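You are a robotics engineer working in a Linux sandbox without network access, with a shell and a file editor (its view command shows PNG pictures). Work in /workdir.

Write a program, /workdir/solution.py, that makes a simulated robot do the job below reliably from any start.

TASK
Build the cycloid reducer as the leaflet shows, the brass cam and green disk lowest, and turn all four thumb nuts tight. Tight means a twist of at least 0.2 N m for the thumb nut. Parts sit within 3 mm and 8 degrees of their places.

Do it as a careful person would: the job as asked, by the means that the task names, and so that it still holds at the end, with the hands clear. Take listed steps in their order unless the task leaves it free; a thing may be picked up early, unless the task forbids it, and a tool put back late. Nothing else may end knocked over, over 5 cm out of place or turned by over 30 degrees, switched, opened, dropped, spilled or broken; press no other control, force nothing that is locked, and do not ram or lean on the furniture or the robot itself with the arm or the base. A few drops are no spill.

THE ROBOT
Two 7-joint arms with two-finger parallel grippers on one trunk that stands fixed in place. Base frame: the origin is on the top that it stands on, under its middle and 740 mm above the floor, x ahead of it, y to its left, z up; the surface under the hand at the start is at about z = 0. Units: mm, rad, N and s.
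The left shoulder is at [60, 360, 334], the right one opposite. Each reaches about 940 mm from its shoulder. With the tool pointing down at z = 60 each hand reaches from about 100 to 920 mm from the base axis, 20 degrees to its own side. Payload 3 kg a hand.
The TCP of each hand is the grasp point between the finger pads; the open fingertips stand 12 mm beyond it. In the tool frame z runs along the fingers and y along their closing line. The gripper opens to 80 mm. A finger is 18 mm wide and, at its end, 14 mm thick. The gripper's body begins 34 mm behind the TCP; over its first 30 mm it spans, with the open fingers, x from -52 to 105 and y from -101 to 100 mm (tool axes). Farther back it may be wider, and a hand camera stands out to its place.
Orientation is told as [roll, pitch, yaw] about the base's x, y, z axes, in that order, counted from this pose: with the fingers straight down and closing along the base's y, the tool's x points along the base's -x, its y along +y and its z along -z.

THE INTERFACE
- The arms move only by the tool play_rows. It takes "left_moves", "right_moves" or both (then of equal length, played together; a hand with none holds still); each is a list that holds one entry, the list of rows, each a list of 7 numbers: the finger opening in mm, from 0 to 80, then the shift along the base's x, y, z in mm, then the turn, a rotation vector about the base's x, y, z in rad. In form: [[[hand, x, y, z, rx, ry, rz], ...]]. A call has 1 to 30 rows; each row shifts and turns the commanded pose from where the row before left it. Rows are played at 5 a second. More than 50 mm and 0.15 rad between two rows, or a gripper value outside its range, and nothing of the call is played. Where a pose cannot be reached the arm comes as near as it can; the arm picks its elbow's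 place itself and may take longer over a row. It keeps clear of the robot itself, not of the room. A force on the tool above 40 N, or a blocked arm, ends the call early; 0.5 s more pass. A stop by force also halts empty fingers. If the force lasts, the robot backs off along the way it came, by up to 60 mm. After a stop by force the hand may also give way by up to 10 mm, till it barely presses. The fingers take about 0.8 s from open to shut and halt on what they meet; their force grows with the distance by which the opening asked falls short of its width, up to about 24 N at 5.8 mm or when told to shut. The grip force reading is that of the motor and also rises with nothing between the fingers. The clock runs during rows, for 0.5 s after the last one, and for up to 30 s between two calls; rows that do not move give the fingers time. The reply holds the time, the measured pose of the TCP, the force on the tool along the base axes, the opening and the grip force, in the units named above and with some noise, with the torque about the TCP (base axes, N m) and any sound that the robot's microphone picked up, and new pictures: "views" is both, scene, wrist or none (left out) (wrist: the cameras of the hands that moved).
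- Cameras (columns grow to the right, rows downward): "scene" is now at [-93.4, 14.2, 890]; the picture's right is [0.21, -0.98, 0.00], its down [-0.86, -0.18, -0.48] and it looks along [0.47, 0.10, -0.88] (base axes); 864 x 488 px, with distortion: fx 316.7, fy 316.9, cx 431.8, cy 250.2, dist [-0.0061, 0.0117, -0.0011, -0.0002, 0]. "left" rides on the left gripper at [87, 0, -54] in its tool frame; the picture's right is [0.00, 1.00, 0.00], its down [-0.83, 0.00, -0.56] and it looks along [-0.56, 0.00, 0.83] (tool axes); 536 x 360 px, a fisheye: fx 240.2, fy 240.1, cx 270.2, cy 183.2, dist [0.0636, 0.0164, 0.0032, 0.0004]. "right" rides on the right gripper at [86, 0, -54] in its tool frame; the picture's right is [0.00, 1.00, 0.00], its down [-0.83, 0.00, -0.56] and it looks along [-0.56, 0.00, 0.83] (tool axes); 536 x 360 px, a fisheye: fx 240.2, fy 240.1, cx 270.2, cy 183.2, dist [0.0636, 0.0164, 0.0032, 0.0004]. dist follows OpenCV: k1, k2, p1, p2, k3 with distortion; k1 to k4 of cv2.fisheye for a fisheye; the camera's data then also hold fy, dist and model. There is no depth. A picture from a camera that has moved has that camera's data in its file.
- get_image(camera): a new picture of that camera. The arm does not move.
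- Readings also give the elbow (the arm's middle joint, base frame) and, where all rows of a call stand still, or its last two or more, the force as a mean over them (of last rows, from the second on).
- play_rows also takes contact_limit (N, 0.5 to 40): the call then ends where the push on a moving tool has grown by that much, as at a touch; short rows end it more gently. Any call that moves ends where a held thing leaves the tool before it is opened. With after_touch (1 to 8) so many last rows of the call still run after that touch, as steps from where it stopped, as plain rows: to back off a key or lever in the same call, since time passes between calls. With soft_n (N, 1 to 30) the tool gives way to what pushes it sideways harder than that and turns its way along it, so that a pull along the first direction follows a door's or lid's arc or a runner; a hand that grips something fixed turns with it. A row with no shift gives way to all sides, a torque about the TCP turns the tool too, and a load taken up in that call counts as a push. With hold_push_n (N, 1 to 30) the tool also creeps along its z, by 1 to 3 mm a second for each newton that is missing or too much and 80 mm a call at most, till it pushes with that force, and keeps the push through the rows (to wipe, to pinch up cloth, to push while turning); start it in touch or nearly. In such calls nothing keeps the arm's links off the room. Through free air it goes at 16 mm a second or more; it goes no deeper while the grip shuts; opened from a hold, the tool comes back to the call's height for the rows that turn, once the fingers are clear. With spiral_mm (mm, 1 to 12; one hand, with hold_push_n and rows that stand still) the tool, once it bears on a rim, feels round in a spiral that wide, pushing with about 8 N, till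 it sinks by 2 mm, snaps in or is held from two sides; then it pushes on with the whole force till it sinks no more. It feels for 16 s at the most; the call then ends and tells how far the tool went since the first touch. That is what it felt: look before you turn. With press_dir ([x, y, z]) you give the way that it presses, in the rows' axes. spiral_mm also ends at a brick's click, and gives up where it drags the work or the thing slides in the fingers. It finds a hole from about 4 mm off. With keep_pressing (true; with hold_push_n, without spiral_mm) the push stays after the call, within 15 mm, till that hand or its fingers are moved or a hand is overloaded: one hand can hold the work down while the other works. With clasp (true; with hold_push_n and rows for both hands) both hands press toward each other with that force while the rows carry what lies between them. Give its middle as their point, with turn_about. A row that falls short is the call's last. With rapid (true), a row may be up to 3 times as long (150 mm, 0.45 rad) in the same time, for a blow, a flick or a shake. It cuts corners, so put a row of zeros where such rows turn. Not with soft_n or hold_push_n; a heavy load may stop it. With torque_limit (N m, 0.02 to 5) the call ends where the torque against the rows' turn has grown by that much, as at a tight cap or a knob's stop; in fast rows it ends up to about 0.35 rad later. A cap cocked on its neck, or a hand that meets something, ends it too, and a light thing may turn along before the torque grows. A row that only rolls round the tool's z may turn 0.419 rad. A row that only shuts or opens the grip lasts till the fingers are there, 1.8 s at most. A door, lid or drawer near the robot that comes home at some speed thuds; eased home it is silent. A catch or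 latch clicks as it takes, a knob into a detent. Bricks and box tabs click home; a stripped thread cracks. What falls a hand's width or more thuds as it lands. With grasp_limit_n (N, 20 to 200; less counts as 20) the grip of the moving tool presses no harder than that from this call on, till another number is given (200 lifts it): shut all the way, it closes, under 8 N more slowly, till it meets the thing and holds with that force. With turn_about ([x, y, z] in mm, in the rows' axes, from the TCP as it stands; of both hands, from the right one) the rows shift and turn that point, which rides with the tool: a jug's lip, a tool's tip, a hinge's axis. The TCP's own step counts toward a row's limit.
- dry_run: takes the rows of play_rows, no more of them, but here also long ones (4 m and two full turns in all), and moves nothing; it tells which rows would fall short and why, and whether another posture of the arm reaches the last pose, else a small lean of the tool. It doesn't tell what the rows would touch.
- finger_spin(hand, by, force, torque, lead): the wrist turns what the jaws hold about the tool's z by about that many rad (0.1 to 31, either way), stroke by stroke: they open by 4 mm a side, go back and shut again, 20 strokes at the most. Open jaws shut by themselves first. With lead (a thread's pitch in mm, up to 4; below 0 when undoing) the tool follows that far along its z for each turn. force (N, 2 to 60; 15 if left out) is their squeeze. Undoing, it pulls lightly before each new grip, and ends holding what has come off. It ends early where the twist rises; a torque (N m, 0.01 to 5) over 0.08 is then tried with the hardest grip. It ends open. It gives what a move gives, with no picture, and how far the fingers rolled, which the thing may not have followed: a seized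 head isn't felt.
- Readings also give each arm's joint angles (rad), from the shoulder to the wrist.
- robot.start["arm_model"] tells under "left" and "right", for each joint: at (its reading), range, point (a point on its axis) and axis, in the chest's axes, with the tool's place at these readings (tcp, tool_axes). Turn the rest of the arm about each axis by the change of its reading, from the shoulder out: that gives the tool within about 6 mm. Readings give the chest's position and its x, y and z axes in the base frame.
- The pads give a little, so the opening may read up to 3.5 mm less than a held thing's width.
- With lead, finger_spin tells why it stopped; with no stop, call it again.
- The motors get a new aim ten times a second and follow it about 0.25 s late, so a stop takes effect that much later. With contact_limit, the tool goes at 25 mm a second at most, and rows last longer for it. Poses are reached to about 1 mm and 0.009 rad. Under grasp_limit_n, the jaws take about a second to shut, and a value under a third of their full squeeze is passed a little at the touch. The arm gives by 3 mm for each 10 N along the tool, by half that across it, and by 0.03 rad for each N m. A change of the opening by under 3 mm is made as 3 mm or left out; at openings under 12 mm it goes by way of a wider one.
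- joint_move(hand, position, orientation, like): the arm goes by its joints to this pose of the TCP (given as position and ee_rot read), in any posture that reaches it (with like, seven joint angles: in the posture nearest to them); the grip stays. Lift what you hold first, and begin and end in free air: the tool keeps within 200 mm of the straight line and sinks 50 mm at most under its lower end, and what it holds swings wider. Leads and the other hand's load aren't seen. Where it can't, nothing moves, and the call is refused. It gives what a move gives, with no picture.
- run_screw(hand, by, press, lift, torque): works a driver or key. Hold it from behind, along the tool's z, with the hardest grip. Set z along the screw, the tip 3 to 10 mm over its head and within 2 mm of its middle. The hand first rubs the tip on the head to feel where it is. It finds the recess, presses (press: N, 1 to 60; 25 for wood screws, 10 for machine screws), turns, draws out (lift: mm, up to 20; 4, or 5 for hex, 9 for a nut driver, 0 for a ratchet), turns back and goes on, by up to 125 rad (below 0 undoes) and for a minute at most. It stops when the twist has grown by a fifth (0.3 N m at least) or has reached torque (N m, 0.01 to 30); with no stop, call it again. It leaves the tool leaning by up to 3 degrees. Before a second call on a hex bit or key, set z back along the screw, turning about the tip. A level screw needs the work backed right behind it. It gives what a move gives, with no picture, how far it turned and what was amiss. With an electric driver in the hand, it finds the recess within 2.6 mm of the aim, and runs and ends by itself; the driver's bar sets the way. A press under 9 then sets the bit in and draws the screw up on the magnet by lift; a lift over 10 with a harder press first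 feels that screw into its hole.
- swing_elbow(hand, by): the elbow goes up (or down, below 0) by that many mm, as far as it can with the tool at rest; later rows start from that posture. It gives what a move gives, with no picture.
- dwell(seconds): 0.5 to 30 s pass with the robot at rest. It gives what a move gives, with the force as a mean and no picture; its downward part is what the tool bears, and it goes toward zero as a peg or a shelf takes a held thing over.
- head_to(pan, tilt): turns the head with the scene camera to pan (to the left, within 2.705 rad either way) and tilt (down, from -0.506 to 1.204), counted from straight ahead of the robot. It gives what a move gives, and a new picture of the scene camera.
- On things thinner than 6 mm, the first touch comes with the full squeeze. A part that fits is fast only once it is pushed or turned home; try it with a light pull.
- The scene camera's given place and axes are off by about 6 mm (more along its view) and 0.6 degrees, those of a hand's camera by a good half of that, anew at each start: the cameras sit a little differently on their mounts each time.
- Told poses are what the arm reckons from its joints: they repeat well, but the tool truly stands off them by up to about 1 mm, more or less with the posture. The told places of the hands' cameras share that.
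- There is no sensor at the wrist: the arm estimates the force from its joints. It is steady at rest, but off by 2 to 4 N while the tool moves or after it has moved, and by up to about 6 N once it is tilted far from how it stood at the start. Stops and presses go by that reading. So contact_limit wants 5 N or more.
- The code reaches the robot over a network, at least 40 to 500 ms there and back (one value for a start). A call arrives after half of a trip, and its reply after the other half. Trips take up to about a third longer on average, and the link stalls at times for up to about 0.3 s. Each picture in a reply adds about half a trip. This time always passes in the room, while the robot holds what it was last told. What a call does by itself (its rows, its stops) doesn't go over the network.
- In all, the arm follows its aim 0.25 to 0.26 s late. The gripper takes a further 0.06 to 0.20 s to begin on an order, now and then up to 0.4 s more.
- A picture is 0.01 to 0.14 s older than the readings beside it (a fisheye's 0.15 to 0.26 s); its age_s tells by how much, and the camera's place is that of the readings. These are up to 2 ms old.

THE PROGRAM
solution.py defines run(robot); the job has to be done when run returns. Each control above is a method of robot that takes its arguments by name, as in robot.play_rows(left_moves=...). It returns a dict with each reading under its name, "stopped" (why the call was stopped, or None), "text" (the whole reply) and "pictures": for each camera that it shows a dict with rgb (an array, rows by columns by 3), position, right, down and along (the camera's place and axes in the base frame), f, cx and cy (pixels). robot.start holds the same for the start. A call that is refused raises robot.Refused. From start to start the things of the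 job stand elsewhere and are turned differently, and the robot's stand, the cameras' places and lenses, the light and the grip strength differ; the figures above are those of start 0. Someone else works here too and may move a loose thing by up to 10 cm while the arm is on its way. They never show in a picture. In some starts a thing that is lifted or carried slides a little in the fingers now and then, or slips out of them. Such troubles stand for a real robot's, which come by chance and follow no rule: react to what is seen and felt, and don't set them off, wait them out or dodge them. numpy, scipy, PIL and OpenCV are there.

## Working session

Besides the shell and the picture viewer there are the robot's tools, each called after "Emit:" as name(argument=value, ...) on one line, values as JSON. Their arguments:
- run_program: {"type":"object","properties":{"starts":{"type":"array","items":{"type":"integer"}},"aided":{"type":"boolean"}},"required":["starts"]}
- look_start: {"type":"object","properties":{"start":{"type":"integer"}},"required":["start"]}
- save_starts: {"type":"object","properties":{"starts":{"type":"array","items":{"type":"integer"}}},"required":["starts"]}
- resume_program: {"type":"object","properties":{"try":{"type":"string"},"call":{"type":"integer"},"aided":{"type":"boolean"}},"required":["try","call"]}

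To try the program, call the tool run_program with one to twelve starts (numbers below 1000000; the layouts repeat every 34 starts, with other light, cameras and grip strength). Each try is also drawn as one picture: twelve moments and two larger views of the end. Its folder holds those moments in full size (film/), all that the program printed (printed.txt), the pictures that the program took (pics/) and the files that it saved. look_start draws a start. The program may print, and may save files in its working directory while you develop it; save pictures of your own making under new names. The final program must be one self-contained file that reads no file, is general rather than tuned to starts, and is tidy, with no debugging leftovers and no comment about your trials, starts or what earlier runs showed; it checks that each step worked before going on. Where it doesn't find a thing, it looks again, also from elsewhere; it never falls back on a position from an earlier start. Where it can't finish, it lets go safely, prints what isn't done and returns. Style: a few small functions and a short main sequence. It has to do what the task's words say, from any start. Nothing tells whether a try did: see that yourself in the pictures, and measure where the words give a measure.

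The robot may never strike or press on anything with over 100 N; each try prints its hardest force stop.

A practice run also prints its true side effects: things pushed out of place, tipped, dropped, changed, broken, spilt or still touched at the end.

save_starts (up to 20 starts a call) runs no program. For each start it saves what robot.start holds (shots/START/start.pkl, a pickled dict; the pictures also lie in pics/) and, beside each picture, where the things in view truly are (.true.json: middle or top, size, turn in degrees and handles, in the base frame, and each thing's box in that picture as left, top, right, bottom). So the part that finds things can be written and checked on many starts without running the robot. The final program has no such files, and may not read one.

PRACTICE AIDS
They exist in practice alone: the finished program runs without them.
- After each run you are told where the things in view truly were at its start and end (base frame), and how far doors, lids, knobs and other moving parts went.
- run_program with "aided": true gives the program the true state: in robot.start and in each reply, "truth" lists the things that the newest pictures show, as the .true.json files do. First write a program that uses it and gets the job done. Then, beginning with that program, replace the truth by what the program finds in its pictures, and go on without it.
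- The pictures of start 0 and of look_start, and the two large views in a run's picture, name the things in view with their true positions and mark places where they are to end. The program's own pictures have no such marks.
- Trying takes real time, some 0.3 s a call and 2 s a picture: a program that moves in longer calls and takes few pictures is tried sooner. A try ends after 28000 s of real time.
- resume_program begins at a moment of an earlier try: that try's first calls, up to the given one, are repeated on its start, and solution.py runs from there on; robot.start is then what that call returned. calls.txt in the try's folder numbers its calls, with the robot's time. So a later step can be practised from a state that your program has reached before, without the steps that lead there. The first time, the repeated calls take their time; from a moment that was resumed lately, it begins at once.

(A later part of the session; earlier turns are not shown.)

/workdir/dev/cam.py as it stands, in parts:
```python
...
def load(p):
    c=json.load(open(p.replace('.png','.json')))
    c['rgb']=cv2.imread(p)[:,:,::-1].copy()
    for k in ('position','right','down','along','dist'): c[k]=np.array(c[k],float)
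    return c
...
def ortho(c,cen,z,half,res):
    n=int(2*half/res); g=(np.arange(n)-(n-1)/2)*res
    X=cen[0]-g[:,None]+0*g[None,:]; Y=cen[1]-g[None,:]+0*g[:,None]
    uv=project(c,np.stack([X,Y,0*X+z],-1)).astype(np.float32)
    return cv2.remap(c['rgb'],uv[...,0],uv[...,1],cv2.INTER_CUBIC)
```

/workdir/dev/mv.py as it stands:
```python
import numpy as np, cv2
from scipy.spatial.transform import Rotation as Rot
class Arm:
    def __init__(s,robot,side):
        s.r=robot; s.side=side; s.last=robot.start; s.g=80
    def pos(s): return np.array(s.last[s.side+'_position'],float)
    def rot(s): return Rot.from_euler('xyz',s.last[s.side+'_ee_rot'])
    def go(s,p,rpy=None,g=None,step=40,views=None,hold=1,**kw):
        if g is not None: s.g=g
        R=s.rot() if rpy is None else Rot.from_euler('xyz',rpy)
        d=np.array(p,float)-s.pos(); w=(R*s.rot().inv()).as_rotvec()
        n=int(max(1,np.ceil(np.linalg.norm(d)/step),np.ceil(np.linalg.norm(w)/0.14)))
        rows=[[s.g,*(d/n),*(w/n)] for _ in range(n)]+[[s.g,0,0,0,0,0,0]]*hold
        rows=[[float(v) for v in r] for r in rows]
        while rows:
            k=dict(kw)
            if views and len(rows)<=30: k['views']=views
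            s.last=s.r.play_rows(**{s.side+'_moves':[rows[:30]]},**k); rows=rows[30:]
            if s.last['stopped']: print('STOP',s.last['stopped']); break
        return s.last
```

```bash
cd /workdir; ls runs/005_start0/pics/*.png | tr '\n' ' '; python3 -c "
import cv2,glob,numpy as np
fs=sorted(glob.glob('runs/005_start0/pics/*.png'))[3:]
ims=[cv2.imread(f) for f in fs]
for i,f in zip(ims,fs): cv2.putText(i,f.split('/')[-1],(5,20),0,.6,(0,255,255),1)
while len(ims)<18: ims.append(ims[0]*0)
cv2.imwrite('pics/a.png',np.vstack([np.hstack(ims[i*3:i*3+3]) for i in range(3)]))
cv2.imwrite('pics/b.png',np.vstack([np.hstack(ims[i*3:i*3+3]) for i in range(3,6)]))
"
```

```text
runs/005_start0/pics/000_left.png runs/005_start0/pics/000_right.png runs/005_start0/pics/000_scene.png runs/005_start0/pics/002_left.png runs/005_start0/pics/003_left.png runs/005_start0/pics/005_left.png runs/005_start0/pics/006_left.png runs/005_start0/pics/008_left.png runs/005_start0/pics/009_left.png runs/005_start0/pics/012_left.png runs/005_start0/pics/013_left.png runs/005_start0/pics/017_left.png runs/005_start0/pics/019_left.png runs/005_start0/pics/024_right.png runs/005_start0/pics/025_right.png runs/005_start0/pics/029_right.png runs/005_start0/pics/031_right.png runs/005_start0/pics/032_right.png runs/005_start0/pics/033_right.png runs/005_start0/pics/035_right.png runs/005_start0/pics/038_right.png 
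```

View /workdir/pics/a.png

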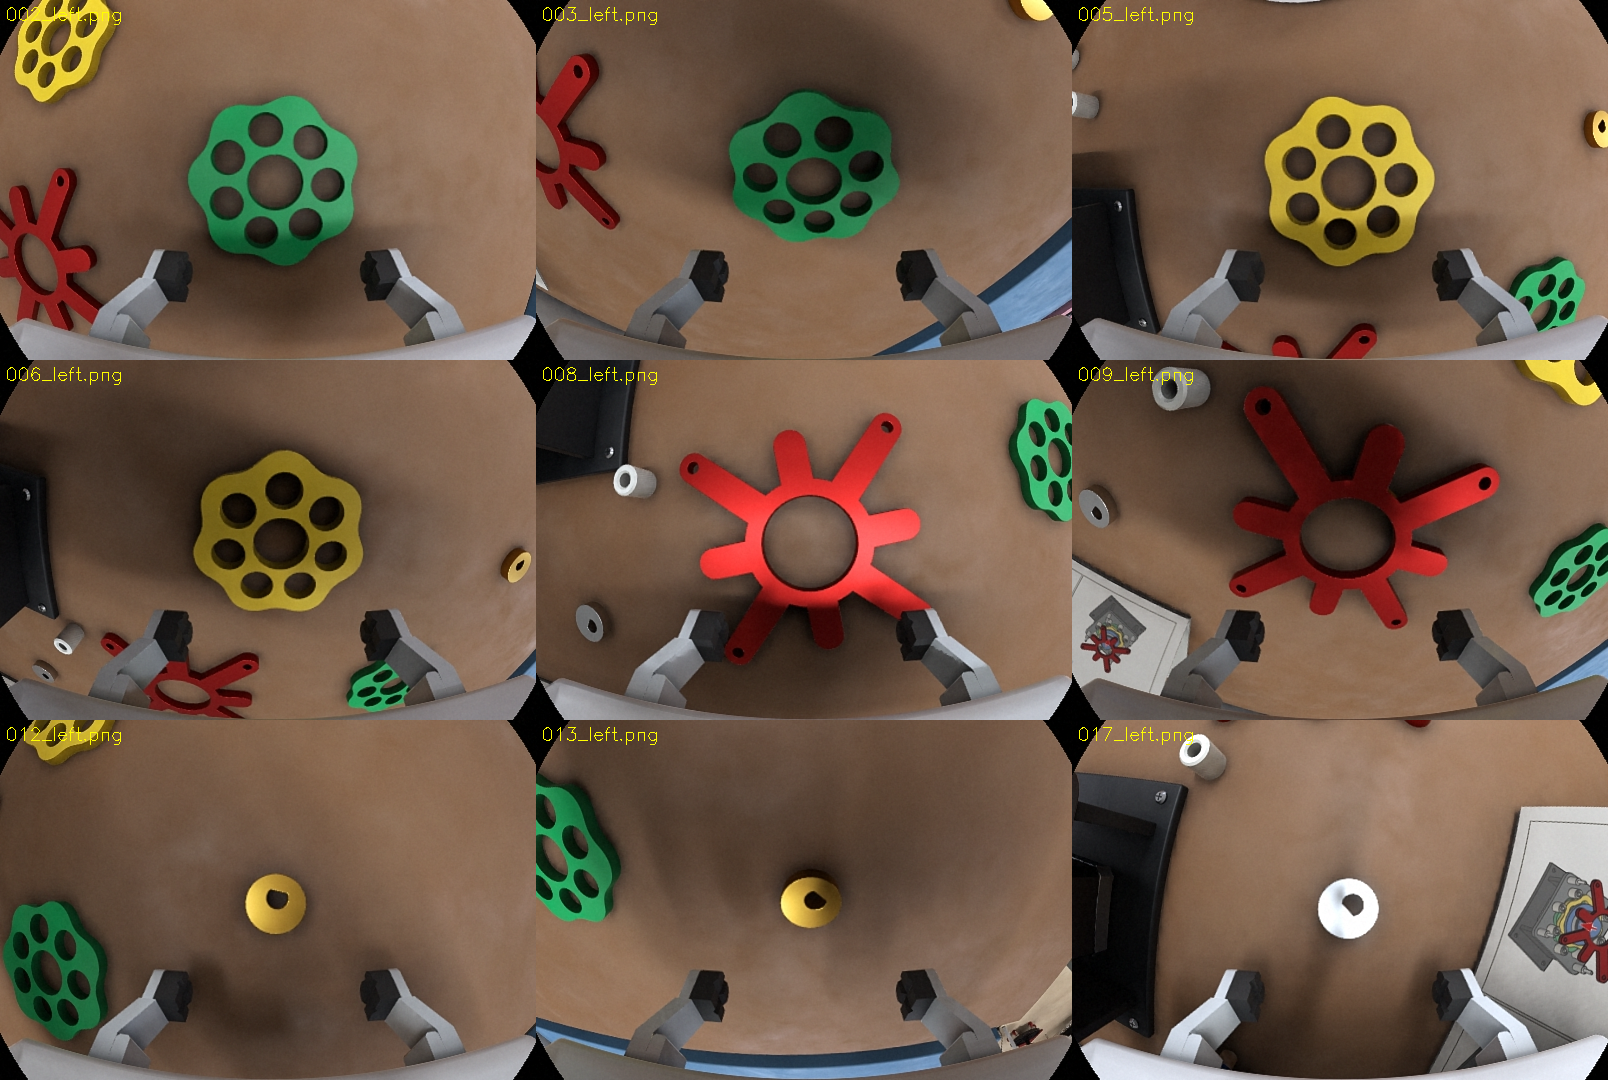

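View /workdir/pics/b.png

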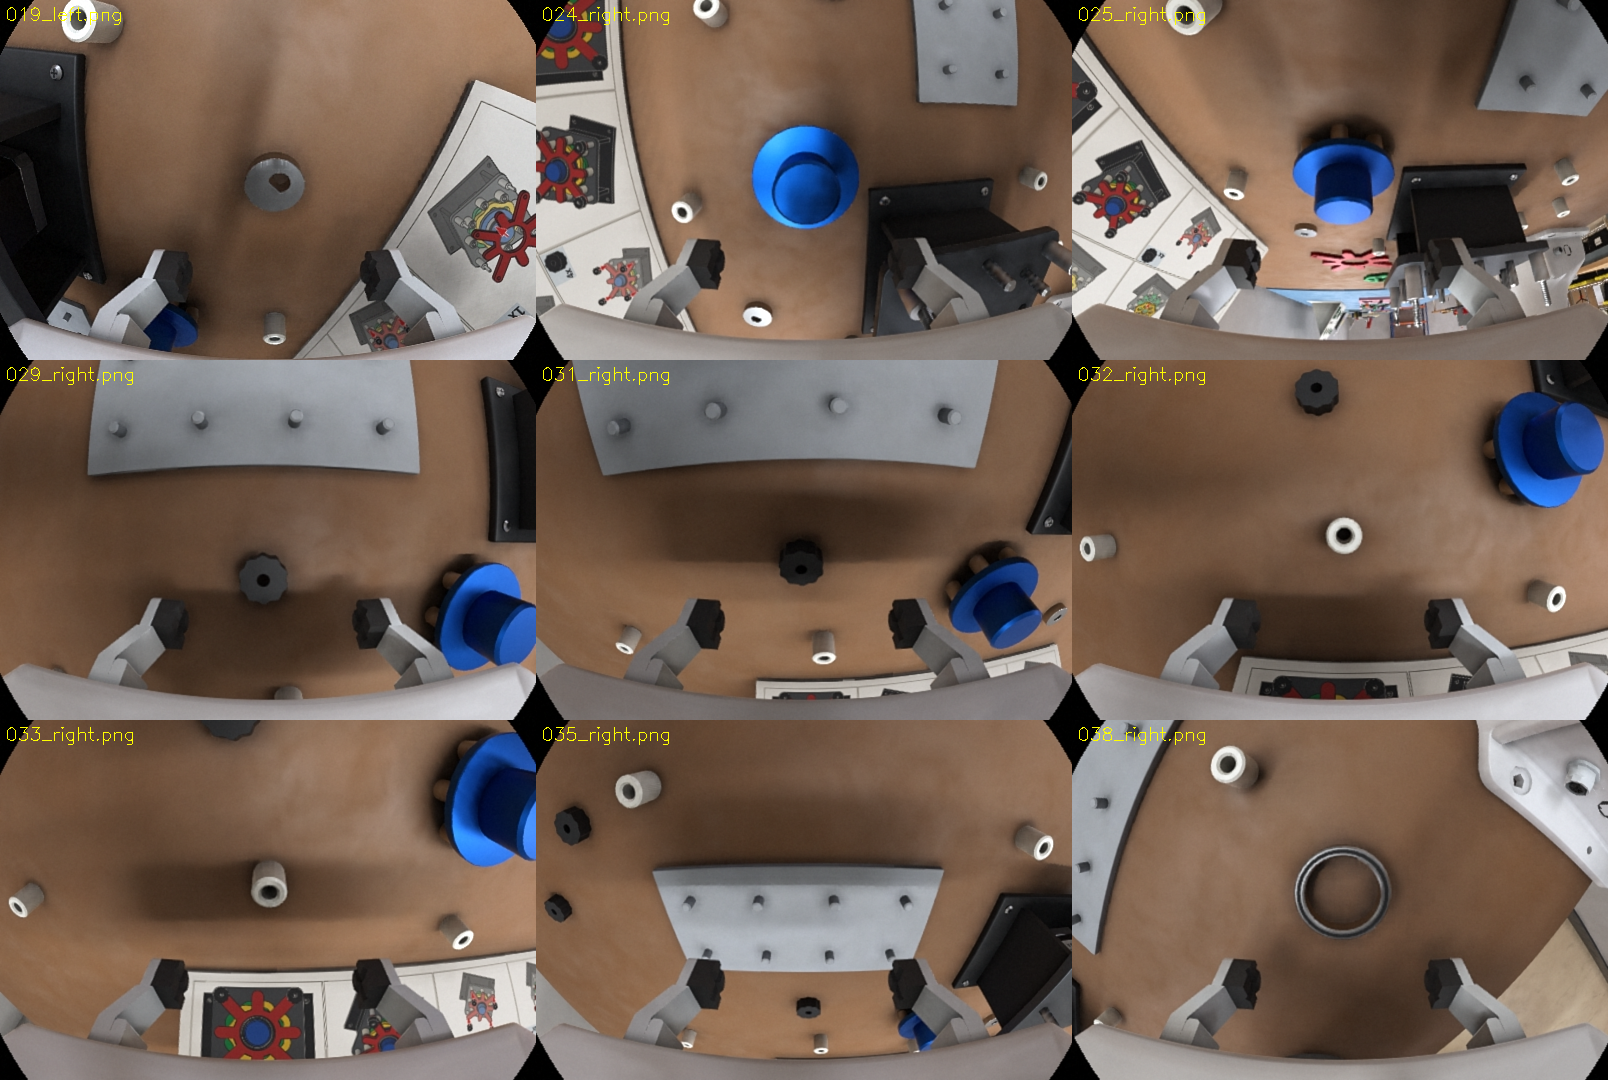

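```bash
cd /workdir; cat > dev/meas1.py <<'EOF'
import sys; sys.path.insert(0,'dev')
from cam import *
np.set_printoptions(precision=2,suppress=True,linewidth=150)
def contours(mask,cen,half,res):
    n=mask.shape[0]
    cs,_=cv2.findContours(mask.astype('uint8'),cv2.RETR_LIST,cv2.CHAIN_APPROX_NONE)
    out=[]
    for c in cs:
        if len(c)<60: continue
        c=c[:,0].astype(float)
        out.append(np.c_[cen[0]-(c[:,1]-(n-1)/2)*res,cen[1]-(c[:,0]-(n-1)/2)*res])
    return out
def circ(p):
    A=np.c_[2*p,np.ones(len(p))]; s=np.linalg.lstsq(A,(p**2).sum(1),rcond=None)[0]
    r=np.sqrt(s[2]+s[0]**2+s[1]**2); return s[:2],r,np.std(np.linalg.norm(p-s[:2],axis=1))
ims=[]
for f,cen,z,fn in (('002_left',(354,548),9,lambda r,g,b:(g-r)/(g+r+10)>0.12),('005_left',(247,388),9,lambda r,g,b:(g-b)/(g+b+10)>0.36),('008_left',(419,356),8,lambda r,g,b:(r-g)/(r+g+10)>0.36)):
    c=load(f'runs/005_start0/pics/{f}.png'); half=55 if z==9 else 100; res=half/400
    o=ortho(c,cen,z,half,res); ims.append(o)
    m=fn(*o.astype(float).transpose(2,0,1))
    cs=contours(m,cen,half,res)
    big=max(cs,key=len); c0,r0,_=circ(big)
    print(f,c0,r0)
    rr=np.linalg.norm(big-c0,axis=1); th=np.arctan2(*(big-c0).T[::-1]); print('r',rr.min(),rr.max())
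    if z==9:
        A=np.stack([np.ones_like(th)]+[fn2(7*k*th) for k in (1,2,3) for fn2 in (np.cos,np.sin)],1)
        s=np.linalg.lstsq(A,rr,rcond=None)[0]; ph=np.arctan2(s[2],s[1])/7; print('lobe at',np.degrees(ph))
        A=np.stack([np.cos(7*k*(th-ph)) for k in range(5)],1); print(np.linalg.lstsq(A,rr,rcond=None)[0])
    for p in cs:
        cc,r,e=circ(p); d=cc-c0; print(cc,round(r,2),round(e,2),'R',np.hypot(*d).round(2),np.degrees(np.arctan2(d[1],d[0])).round(1))
for f,cen,z in (('012_left',(202,590),9),('017_left',(478,193),9),('029_right',(390,-91),12),('032_right',(474,-75),22),('038_right',(91,-165),12)):
    c=load(f'runs/005_start0/pics/{f}.png'); half=20 if z!=12 or f!='038_right' else 30
    ims.append(ortho(c,cen,z,half,half/240))
cv2.imwrite('pics/a.png',np.vstack([cv2.resize(np.hstack(ims[:3]),(1800,600)),cv2.resize(np.hstack(ims[3:]),(1800,360))])[:,:,::-1])
EOF
python3 dev/meas1.py
```

```text
002_left [353.13 549.78] 46.409499230522144
r 43.022402316241134 49.20652087115653
lobe at 10.17994288932449
[46.29  2.93 -0.2  -0.04  0.03]
[324.65 544.88] 8.57 0.08 R 28.9 -170.2
[331.2  568.57] 8.59 0.15 R 28.88 139.4
[339.13 525.  ] 8.43 0.22 R 28.47 -119.5
[353.9 578.2] 8.38 0.23 R 28.43 88.4
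[352.45 549.85] 14.24 0.07 R 0.68 174.4
[363.62 523.86] 8.19 0.27 R 27.97 -68.0
[375.38 566.52] 8.05 0.35 R 27.84 37.0
[379.67 542.2 ] 7.85 0.3 R 27.61 -15.9
[353.13 549.78] 46.41 2.05 R 0.0 0.0
005_left [246.13 389.96] 46.3648768022202
r 42.37114213291584 49.787287752226874
lobe at -8.78671066112182
[46.27  2.79 -0.1   0.05  0.01]
[218.01 382.53] 8.44 0.11 R 29.09 -165.2
[222.05 406.94] 8.54 0.22 R 29.47 144.8
[234.82 364.28] 8.24 0.25 R 28.06 -113.8
[245.66 406.59] 1.31 0.6 R 16.64 91.6
[243.11 419.08] 8.5 0.44 R 29.28 95.9
[244.88 418.34] 8.2 0.48 R 28.4 92.5
[244.15 420.31] 9.76 0.41 R 30.41 93.7
[245.39 390.68] 14.18 0.12 R 1.03 135.9
[266.59 410.64] 9.36 0.5 R 29.09 45.3
[259.27 365.86] 7.99 0.32 R 27.45 -61.4
[265.98 409.58] 7.49 0.35 R 27.91 44.7
[273.03 386.35] 7.63 0.42 R 27.14 -7.7
[246.13 389.96] 46.36 2.02 R 0.0 0.0
008_left [418.19 355.97] 59.30544129895363
r 33.78417873213674 88.90554804362216
[418.36 357.73] 25.32 0.09 R 1.77 84.2
[418.19 355.97] 59.31 15.51 R 0.0 0.0Traceback (most recent call last):
  File "/workdir/dev/meas1.py", line 34, in <module>
    cv2.imwrite('pics/a.png',np.vstack([cv2.resize(np.hstack(ims[:3]),(1800,600)),cv2.resize(np.hstack(ims[3:]),(1800,360))])[:,:,::-1])
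                                                   ~~~~~~~~~^^^^^^^^^
    return _nx.concatenate(arrs, 1, dtype=dtype, casting=casting)
           ~~~~~~~~~~~~~~~^^^^^^^^^^^^^^^^^^^^^^^^^^^^^^^^^^^^^^^
ValueError: all the input array dimensions except for the concatenation axis must match exactly, but along dimension 0, the array at index 0 has size 799 and the array at index 2 has size 800
```

View /workdir/pics/a.png

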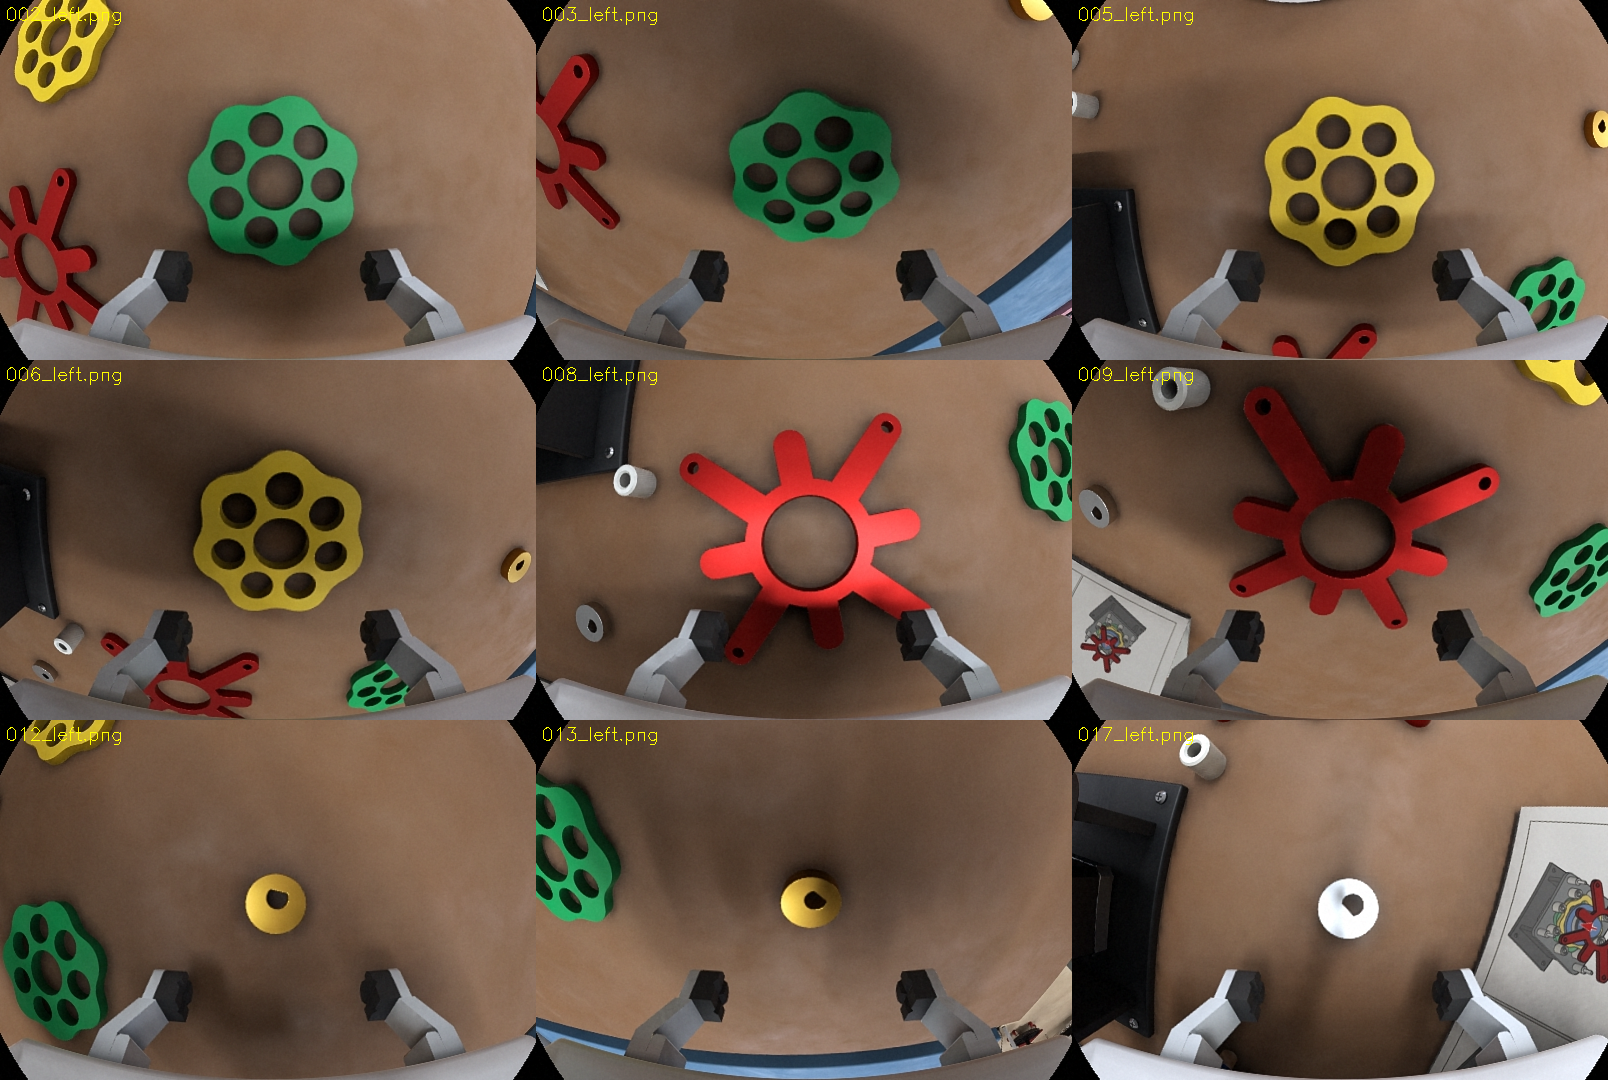

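```bash
cd /workdir; sed -i 's/n=int(2\*half\/res)/n=int(round(2*half\/res))/' dev/cam.py; python3 dev/meas1.py >/dev/null
```

```text
(no output)
```

View /workdir/pics/a.png

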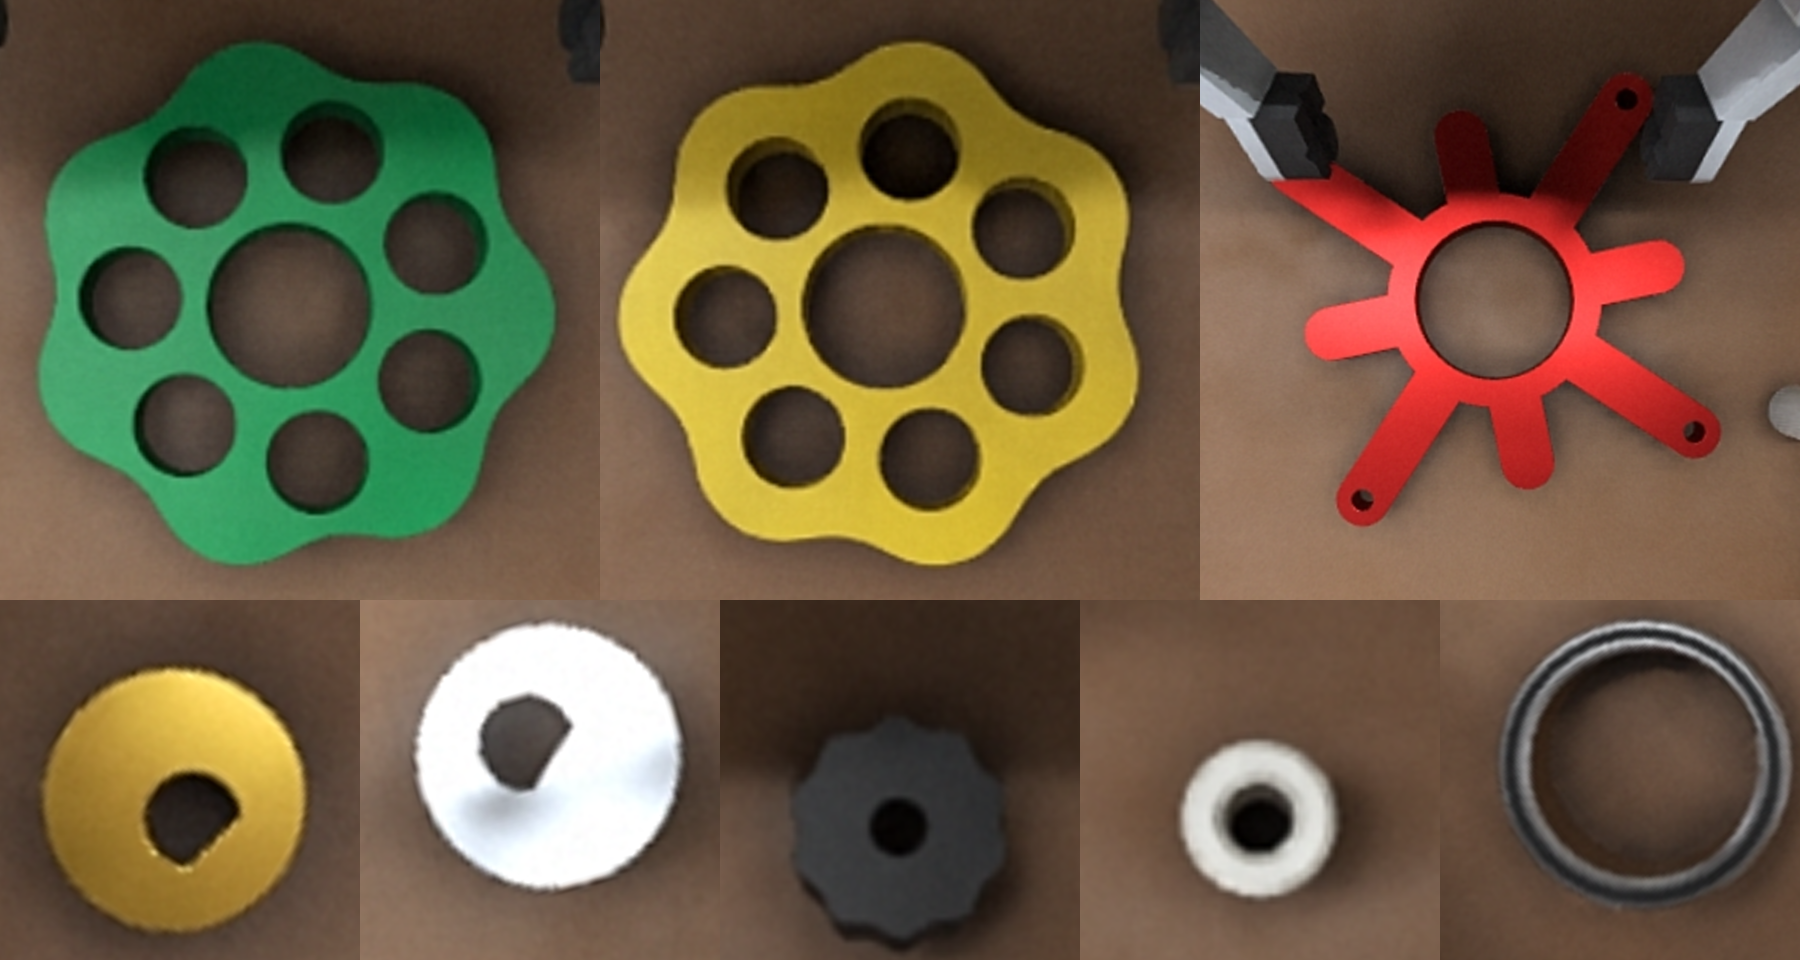

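```bash
cd /workdir
cat dev/mv.py > solution.py; cat >> solution.py <<'EOF'
def look(A,tgt,dist,yaw,pitch):
    rot=Rot.from_euler('z',yaw)*Rot.from_euler('y',pitch)
    Rm=rot.as_matrix()@np.diag([-1,1,-1])
    al=Rm@np.array([-0.56,0,0.83])
    p=np.array(tgt)-al*dist-Rm@np.array([86,0,-54])
    o=A.go(p,rot.as_euler('xyz'),views='wrist',hold=3)
    print(tgt,p.round(),o[A.side+'_position'],o[A.side+'_ee_rot'])
    return o
def run(robot):
    R=Arm(robot,'right'); L=Arm(robot,'left')
    L.go([400,400,350],[0,0,-1.57])
    R.last=L.last
    R.go([400,-100,350],[0,0,0])
    R.go([400,0,350],(Rot.from_euler('x',1.57)).as_euler('xyz'),g=40)
    L.last=R.last
    look(L,[400,0,350],170,-1.57,0.0)
    look(L,[400,0,350],250,-1.57,-0.3)
    L.go([400,300,350],[0,0,-1.57])
    R.last=L.last
    R.go([400,0,350],(Rot.from_euler('y',-1.57)*Rot.from_euler('x',1.57)).as_euler('xyz'),g=40)
    L.last=R.last
    look(L,[400,0,350],170,-1.57,0.0)
    L.go([400,300,350],[0,0,-1.57])
    R.last=L.last
    R.go([400,0,250],[0,0,0],g=40)
    L.last=R.last
    look(L,[400,0,290],330,-1.57,-0.9)
    R.last=L.last
    R.go([400,0,250],[0,0,1.57],g=80)
    robot.get_image(camera='left')
    R.go([400,-250,250],[0,0,0],g=80)
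    L.last=R.last
    L.go([400,300,350],[0,0,-1.57])
    look(L,[0,0,100],400,-2.6,-0.5)
    look(L,[0,0,0],300,-2.6,0)
    print(robot.dry_run(left_moves=[[[80,-100,100,-100,0,0,0],[80,-200,0,0,0,0,0]]])['text'])
    print(robot.head_to(pan=0,tilt=1.2)['text'])
EOF
```

```text
(no output)
```

Emit:
run_program(starts=[0], aided=true)

```text
start 0: the program ran to its end; ended at 46 s after 19 calls; force stops 0; side effects: none; picture: runs/006_start0/film.png
truly, at the start (base frame, mm): ring roller middle [474.0, -75.0, 11.0], turned -143.0 degrees; ring roller middle [381.0, 250.0, 11.0], turned 65.0 degrees; ring roller middle [483.0, -258.0, 11.0], turned 158.0 degrees; ring roller middle [174.0, -188.0, 11.0], turned 86.0 degrees; ring roller middle [186.0, 186.0, 11.0], turned -83.0 degrees; ring roller middle [138.0, 151.0, 11.0], turned 52.0 degrees; ring roller middle [202.0, 67.0, 11.0], turned -37.0 degrees; ring roller middle [514.0, 67.0, 11.0], turned 7.0 degrees; brass cam middle [202.0, 590.0, 5.0], turned 43.0 degrees; lobed disk middle [354.0, 548.0, 4.0], turned -170.0 degrees; steel cam middle [478.0, 193.0, 5.0], turned 58.0 degrees; lobed disk middle [247.0, 388.0, 4.0], turned -9.0 degrees; output flange middle [418.0, 49.0, 25.0], turned 168.0 degrees; ball bearing middle [91.0, -165.0, 6.0], turned -36.0 degrees; spider cover middle [419.0, 356.0, 4.0], turned -168.0 degrees; thumb nut middle [262.0, -329.0, 6.0], turned -37.0 degrees
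truly, at the end (base frame, mm): ring roller middle [474.0, -75.0, 11.0], turned -143.0 degrees; ring roller middle [381.0, 250.0, 11.0], turned 65.0 degrees; ring roller middle [483.0, -258.0, 11.0], turned 158.0 degrees; ring roller middle [174.0, -188.0, 11.0], turned 86.0 degrees; ring roller middle [186.0, 186.0, 11.0], turned -83.0 degrees; ring roller middle [138.0, 151.0, 11.0], turned 52.0 degrees; ring roller middle [202.0, 67.0, 11.0], turned -37.0 degrees; ring roller middle [514.0, 67.0, 11.0], turned 7.0 degrees; lobed disk middle [354.0, 548.0, 4.0], turned -170.0 degrees; steel cam middle [478.0, 193.0, 5.0], turned 58.0 degrees; lobed disk middle [247.0, 388.0, 4.0], turned -9.0 degrees; output flange middle [418.0, 49.0, 25.0], turned 168.0 degrees; ball bearing middle [91.0, -165.0, 6.0], turned -36.0 degrees; spider cover middle [419.0, 356.0, 4.0], turned -168.0 degrees; thumb nut middle [262.0, -329.0, 6.0], turned -37.0 degrees; thumb nut middle [190.0, -259.0, 6.0], turned -10.0 degrees
[400, 0, 350] [400.   9. 437.] [399.3, 9.2, 436.7] [-0.004, 0.002, -1.573]
[400, 0, 350] [400.  97. 481.] [400.2, 97.0, 481.6] [0.0, -0.304, -1.573]
[400, 0, 350] [400.   9. 437.] [400.3, 9.0, 438.1] [-0.003, -0.003, -1.572]
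[400, 0, 290] [400. 234. 349.] [400.0, 233.2, 349.5] [0.004, -0.899, -1.571]
[0, 0, 100] [218. 131. 278.] [217.9, 130.8, 278.0] [0.002, -0.494, -2.604]
[0, 0, 0] [ 70.  42. 195.] [69.8, 42.6, 194.7] [0.002, -0.007, -2.602]
left hand would fall short: row 1, 2 (row 1: joint 4 at its end (1 is at the shoulder); short by 61.0 mm and 0.0 rad; another posture of the arm reaches the last pose)
t: 45.6
left_position: [69.8, 42.6, 194.7]
left_ee_rot: [0.002, -0.007, -2.602]
left_contact_force: [0.6, -1.3, -1.4]
left_moment: [0.14, -0.16, 0.08]
left_gripper_width: 79.9
left_finger_force: 0.1
left_joint angles: [1.124, -0.531, 0.503, 2.944, 0.394, 0.705, -1.34]
left_elbow: [-18.1, 431.0, 643.0]
right_position: [399.7, -249.7, 249.4]
right_ee_rot: [-0.002, -0.007, 0.004]
right_contact_force: [0.5, 0.5, -1.3]
right_moment: [-0.08, 0.11, -0.05]
right_gripper_width: 79.9
right_finger_force: 0.0
right_joint angles: [0.08, -0.49, 0.25, 2.782, 0.152, 0.838, 0.195]
right_elbow: [-20.0, -346.0, 650.0]
chest position: [0.1, -0.1, 333.9]
chest axes: [[1.0, 0.0, 0.0], [0.0, 1.0, 0.0], [0.0, 0.0, 1.0]]
head pan, tilt: [0.0, 1.199]
```

```bash
cd /workdir; ls runs/006_start0/pics/*.png | tr '\n' ' '; python3 -c "
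import cv2,glob,numpy as np
fs=sorted(glob.glob('runs/006_start0/pics/*left.png'))[1:]
ims=[cv2.rotate(cv2.imread(f),cv2.ROTATE_180) for f in fs]
for i,f in zip(ims,fs): cv2.putText(i,f.split('/')[-1],(5,20),0,.6,(0,255,255),1)
for k in (0,2):
  ims.append(cv2.resize(np.clip(ims[k][120:240,175:354]*1.5,0,255).astype('uint8'),(536,360),interpolation=cv2.INTER_CUBIC))
cv2.imwrite('pics/a.png',np.vstack([np.hstack(ims[i*3:i*3+3]) for i in range(3)]))
"
```

```text
runs/006_start0/pics/000_left.png runs/006_start0/pics/000_right.png runs/006_start0/pics/000_scene.png runs/006_start0/pics/005_left.png runs/006_start0/pics/006_left.png runs/006_start0/pics/011_left.png runs/006_start0/pics/015_left.png runs/006_start0/pics/018_left.png runs/006_start0/pics/022_left.png runs/006_start0/pics/024_left.png runs/006_start0/pics/026_scene.png 
```

View /workdir/pics/a.png

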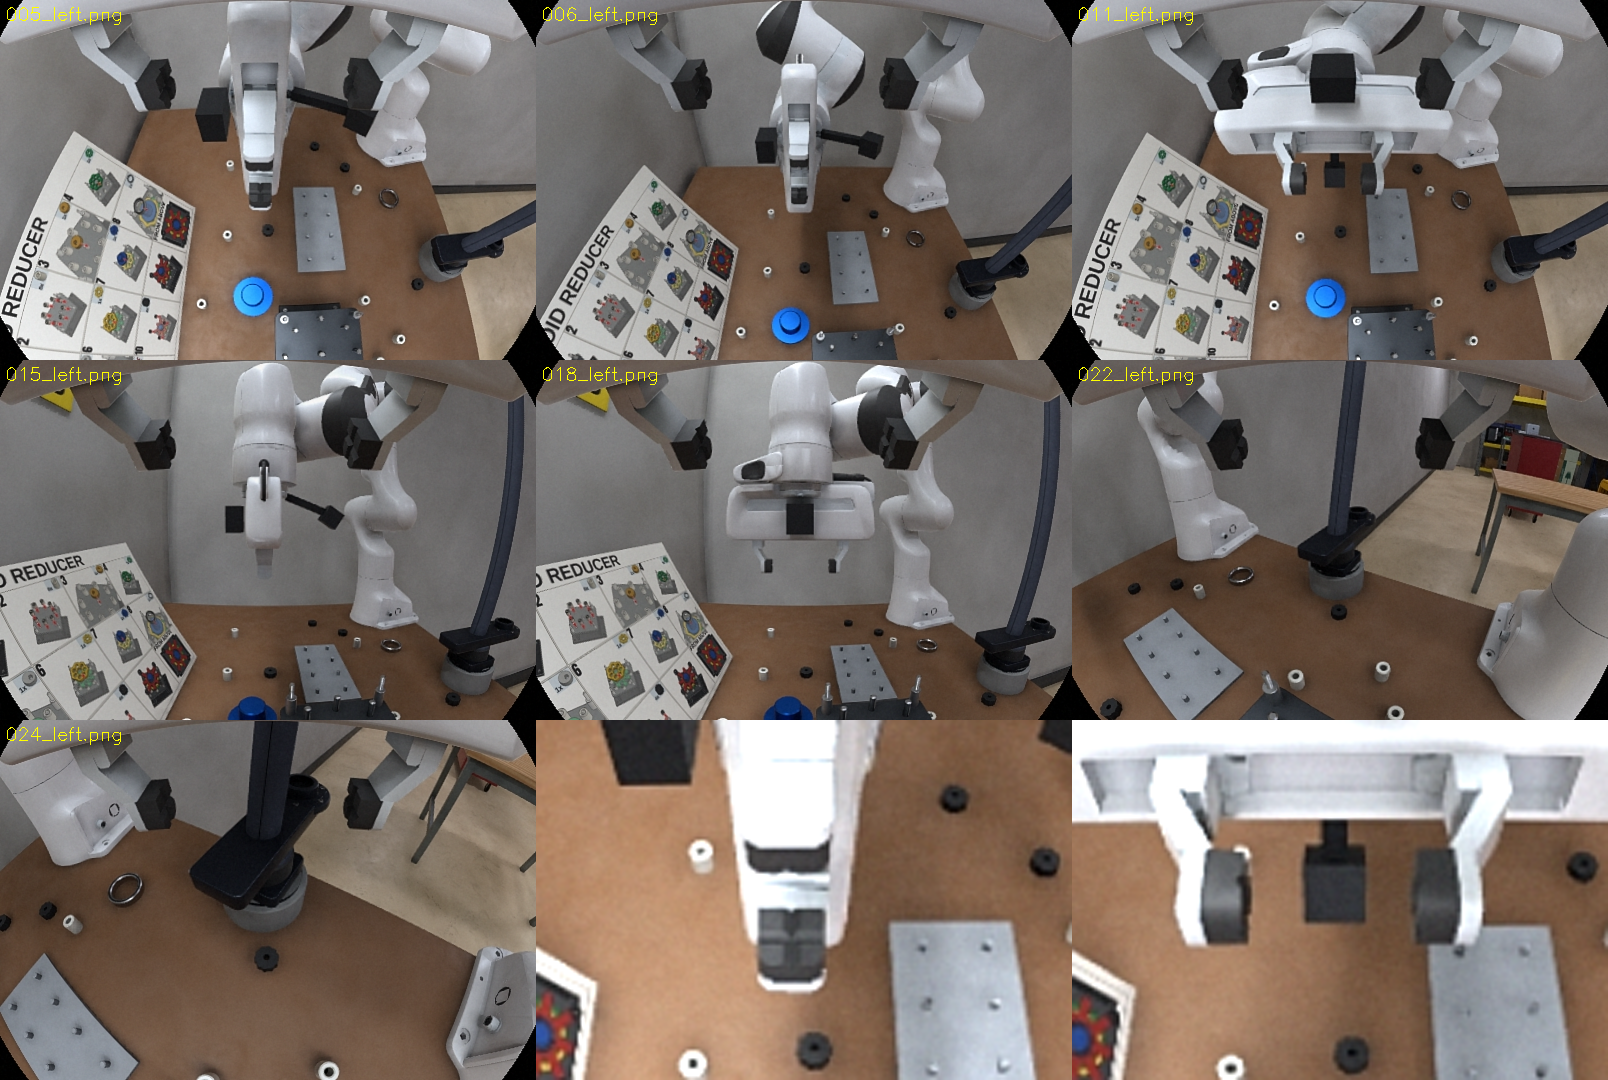

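```bash
cd /workdir
cat dev/mv.py > solution.py; cat >> solution.py <<'EOF'
def look(A,tgt,dist,yaw,pitch,roll=0):
    rot=Rot.from_euler('z',yaw)*Rot.from_euler('y',pitch)*Rot.from_euler('x',roll)
    Rm=rot.as_matrix()@np.diag([-1,1,-1])
    al=Rm@np.array([-0.56,0,0.83])
    p=np.array(tgt)-al*dist-Rm@np.array([86,0,-54])
    o=A.go(p,rot.as_euler('xyz'),views='wrist',hold=3)
    print('VIEW',A.side,o[A.side+'_position'],o[A.side+'_ee_rot'],o[A.side+'_joint angles'])
    return o
def run(robot):
    R=Arm(robot,'right'); L=Arm(robot,'left')
    L.go([350,520,350]); R.last=L.last
    B=[309.5,150,85]
    R.go([400,50,250],[0,0,0])
    for yaw,pitch,roll,d in ((0,0,0,150),(0,0.4,0,170),(0.8,0,0,150),(0.8,-0.3,0.0,180),(1.57,0,0,150),(1.57,0.3,0.2,190),(2.4,0,0,150),(3.0,0,0,150),(1.5,0,0,220),(0,0,0,220),(-0.8,0,0,150)):
        look(R,B,d,yaw,pitch,roll)
    R.go([400,0,250],[0,0,0]);R.go([400,-350,300],[0,0,0]); L.last=R.last
    L.go([400,250,250],[0,0,0])
    for yaw,pitch,roll,d in ((0,0,0,150),(0,0.4,0,170),(-0.8,0,0,150),(-0.8,-0.3,0.0,180),(-1.57,0,0,150),(-1.57,0.3,0.2,190),(-2.4,0,0,150),(-3.0,0,0,150),(-1.5,0,0,220),(0,0,0,220),(0.8,0,0,150)):
        look(L,B,d,yaw,pitch,roll)
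EOF
```

```text
(no output)
```

Emit:
run_program(starts=[0])

```text
start 0: the program ran to its end; ended at 65 s after 27 calls; force stops 0; side effects: none; picture: runs/007_start0/film.png
truly, at the start (base frame, mm): ring roller middle [474.0, -75.0, 11.0], turned -143.0 degrees; ring roller middle [381.0, 250.0, 11.0], turned 65.0 degrees; ring roller middle [483.0, -258.0, 11.0], turned 158.0 degrees; ring roller middle [174.0, -188.0, 11.0], turned 86.0 degrees; ring roller middle [186.0, 186.0, 11.0], turned -83.0 degrees; ring roller middle [138.0, 151.0, 11.0], turned 52.0 degrees; ring roller middle [202.0, 67.0, 11.0], turned -37.0 degrees; ring roller middle [514.0, 67.0, 11.0], turned 7.0 degrees; brass cam middle [202.0, 590.0, 5.0], turned 43.0 degrees; lobed disk middle [354.0, 548.0, 4.0], turned -170.0 degrees; steel cam middle [478.0, 193.0, 5.0], turned 58.0 degrees; lobed disk middle [247.0, 388.0, 4.0], turned -9.0 degrees; output flange middle [418.0, 49.0, 25.0], turned 168.0 degrees; ball bearing middle [91.0, -165.0, 6.0], turned -36.0 degrees; spider cover middle [419.0, 356.0, 4.0], turned -168.0 degrees; thumb nut middle [262.0, -329.0, 6.0], turned -37.0 degrees
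truly, at the end (base frame, mm): ring roller middle [474.0, -75.0, 11.0], turned -143.0 degrees; ring roller middle [483.0, -258.0, 11.0], turned 158.0 degrees; ring roller middle [174.0, -188.0, 11.0], turned 86.0 degrees; ring roller middle [186.0, 186.0, 11.0], turned -83.0 degrees; ring roller middle [138.0, 151.0, 11.0], turned 52.0 degrees; ring roller middle [202.0, 67.0, 11.0], turned -37.0 degrees; ring roller middle [514.0, 67.0, 11.0], turned 7.0 degrees; brass cam middle [202.0, 590.0, 5.0], turned 43.0 degrees; lobed disk middle [354.0, 548.0, 4.0], turned -170.0 degrees; steel cam middle [478.0, 193.0, 5.0], turned 58.0 degrees; lobed disk middle [247.0, 388.0, 4.0], turned -9.0 degrees; output flange middle [418.0, 49.0, 25.0], turned 168.0 degrees; ball bearing middle [91.0, -165.0, 6.0], turned -36.0 degrees; spider cover middle [419.0, 356.0, 4.0], turned -168.0 degrees; thumb nut middle [262.0, -329.0, 6.0], turned -37.0 degrees; thumb nut middle [190.0, -259.0, 6.0], turned -10.0 degrees
VIEW right [311.5, 149.6, 155.9] [0.0, 0.0, 0.0] [0.801, 0.326, 0.312, 2.15, -0.155, 0.686, 1.22]
VIEW right [335.4, 150.6, 168.5] [-0.002, 0.398, 0.002] [0.609, 0.452, 0.41, 1.922, 0.182, 1.03, 0.888]
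VIEW right [310.4, 151.2, 155.6] [0.002, 0.007, 0.797] [0.684, 0.347, 0.435, 2.14, -0.218, 0.703, 0.466]
VIEW right [280.9, 119.4, 171.1] [0.004, -0.302, 0.799] [0.757, 0.141, 0.347, 2.468, -0.489, 0.281, 0.747]
VIEW right [309.4, 152.4, 156.4] [-0.003, -0.004, 1.571] [0.579, 0.363, 0.543, 2.143, -0.291, 0.698, -0.253]
VIEW right [329.9, 159.8, 187.9] [0.201, 0.3, 1.567] [0.621, 0.543, 0.532, 1.73, -0.213, 1.304, -0.304]
VIEW right [307.7, 151.7, 156.0] [-0.003, 0.007, 2.403] [0.449, 0.398, 0.681, 2.14, -0.389, 0.721, -1.016]
VIEW right [307.8, 149.9, 154.9] [0.002, -0.004, 2.999] [0.342, 0.438, 0.787, 2.136, -0.456, 0.744, -1.571]
VIEW right [307.3, 112.7, 213.1] [-0.003, -0.005, 1.504] [0.428, 0.145, 0.665, 2.258, -0.131, 0.766, -0.323]
VIEW right [271.8, 150.0, 212.8] [0.002, 0.004, 0.0] [0.646, 0.194, 0.538, 2.185, -0.134, 0.794, 1.271]
VIEW right [310.6, 148.9, 156.1] [0.0, -0.002, -0.8] [0.745, 0.33, 0.37, 2.154, -0.187, 0.688, 2.04]
VIEW left [311.9, 150.0, 156.0] [0.0, -0.002, 0.0] [0.312, -0.333, 0.461, 2.941, 0.297, 0.518, 0.492]
VIEW left [334.8, 150.1, 168.5] [-0.002, 0.407, 0.0] [0.248, -0.126, 0.319, 2.646, 0.302, 0.988, 0.342]
VIEW left [311.1, 148.6, 155.9] [-0.002, -0.007, -0.803] [0.414, -0.323, 0.346, 2.946, 0.229, 0.503, -0.26]
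VIEW left [290.4, 170.2, 166.6] [0.003, -0.206, -0.796] [-0.281, -1.442, 1.41, 3.033, 1.571, 1.342, -1.0]
VIEW left [309.8, 147.4, 155.6] [0.0, 0.002, -1.572] [-0.511, -1.326, 1.445, 2.82, 1.374, 1.377, -1.758]
VIEW left [288.5, 139.2, 187.9] [0.197, 0.297, -1.567] [-0.284, -1.452, 1.445, 2.8, 1.101, 1.323, -1.492]
VIEW left [307.5, 148.8, 156.1] [0.002, 0.002, -2.403] [-0.466, -1.127, 1.408, 2.84, 1.281, 1.196, -2.548]
VIEW left [308.1, 149.4, 155.4] [0.001, 0.0, -3.0] [-0.456, -1.056, 1.395, 2.845, 1.246, 1.131, -3.131]
VIEW left [307.3, 186.7, 213.5] [0.002, 0.0, -1.505] [-0.475, -1.328, 1.194, 2.875, 1.147, 1.431, -1.73]
VIEW left [271.9, 150.9, 213.7] [-0.005, 0.002, 0.0] [-0.344, -1.45, 1.215, 2.878, 1.203, 1.546, -0.098]
VIEW left [310.7, 151.5, 155.6] [0.002, -0.005, 0.805] [-0.51, -1.297, 1.442, 2.827, 1.36, 1.347, 0.614]
```

```bash
cd /workdir; python3 -c "
import cv2,glob,numpy as np
fs=sorted(glob.glob('runs/007_start0/pics/*right.png'))[1:]
print(fs)
ims=[cv2.resize(np.clip(cv2.imread(fs[k])[20:300,100:440]*1.3,0,255).astype('uint8'),None,fx=2.8,fy=2.8,interpolation=cv2.INTER_CUBIC) for k in (2,3)]
cv2.imwrite('pics/a.png',np.hstack(ims))
"
```

```text
['runs/007_start0/pics/003_right.png', 'runs/007_start0/pics/005_right.png', 'runs/007_start0/pics/006_right.png', 'runs/007_start0/pics/007_right.png', 'runs/007_start0/pics/009_right.png', 'runs/007_start0/pics/010_right.png', 'runs/007_start0/pics/011_right.png', 'runs/007_start0/pics/013_right.png', 'runs/007_start0/pics/014_right.png', 'runs/007_start0/pics/016_right.png', 'runs/007_start0/pics/017_right.png']
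```

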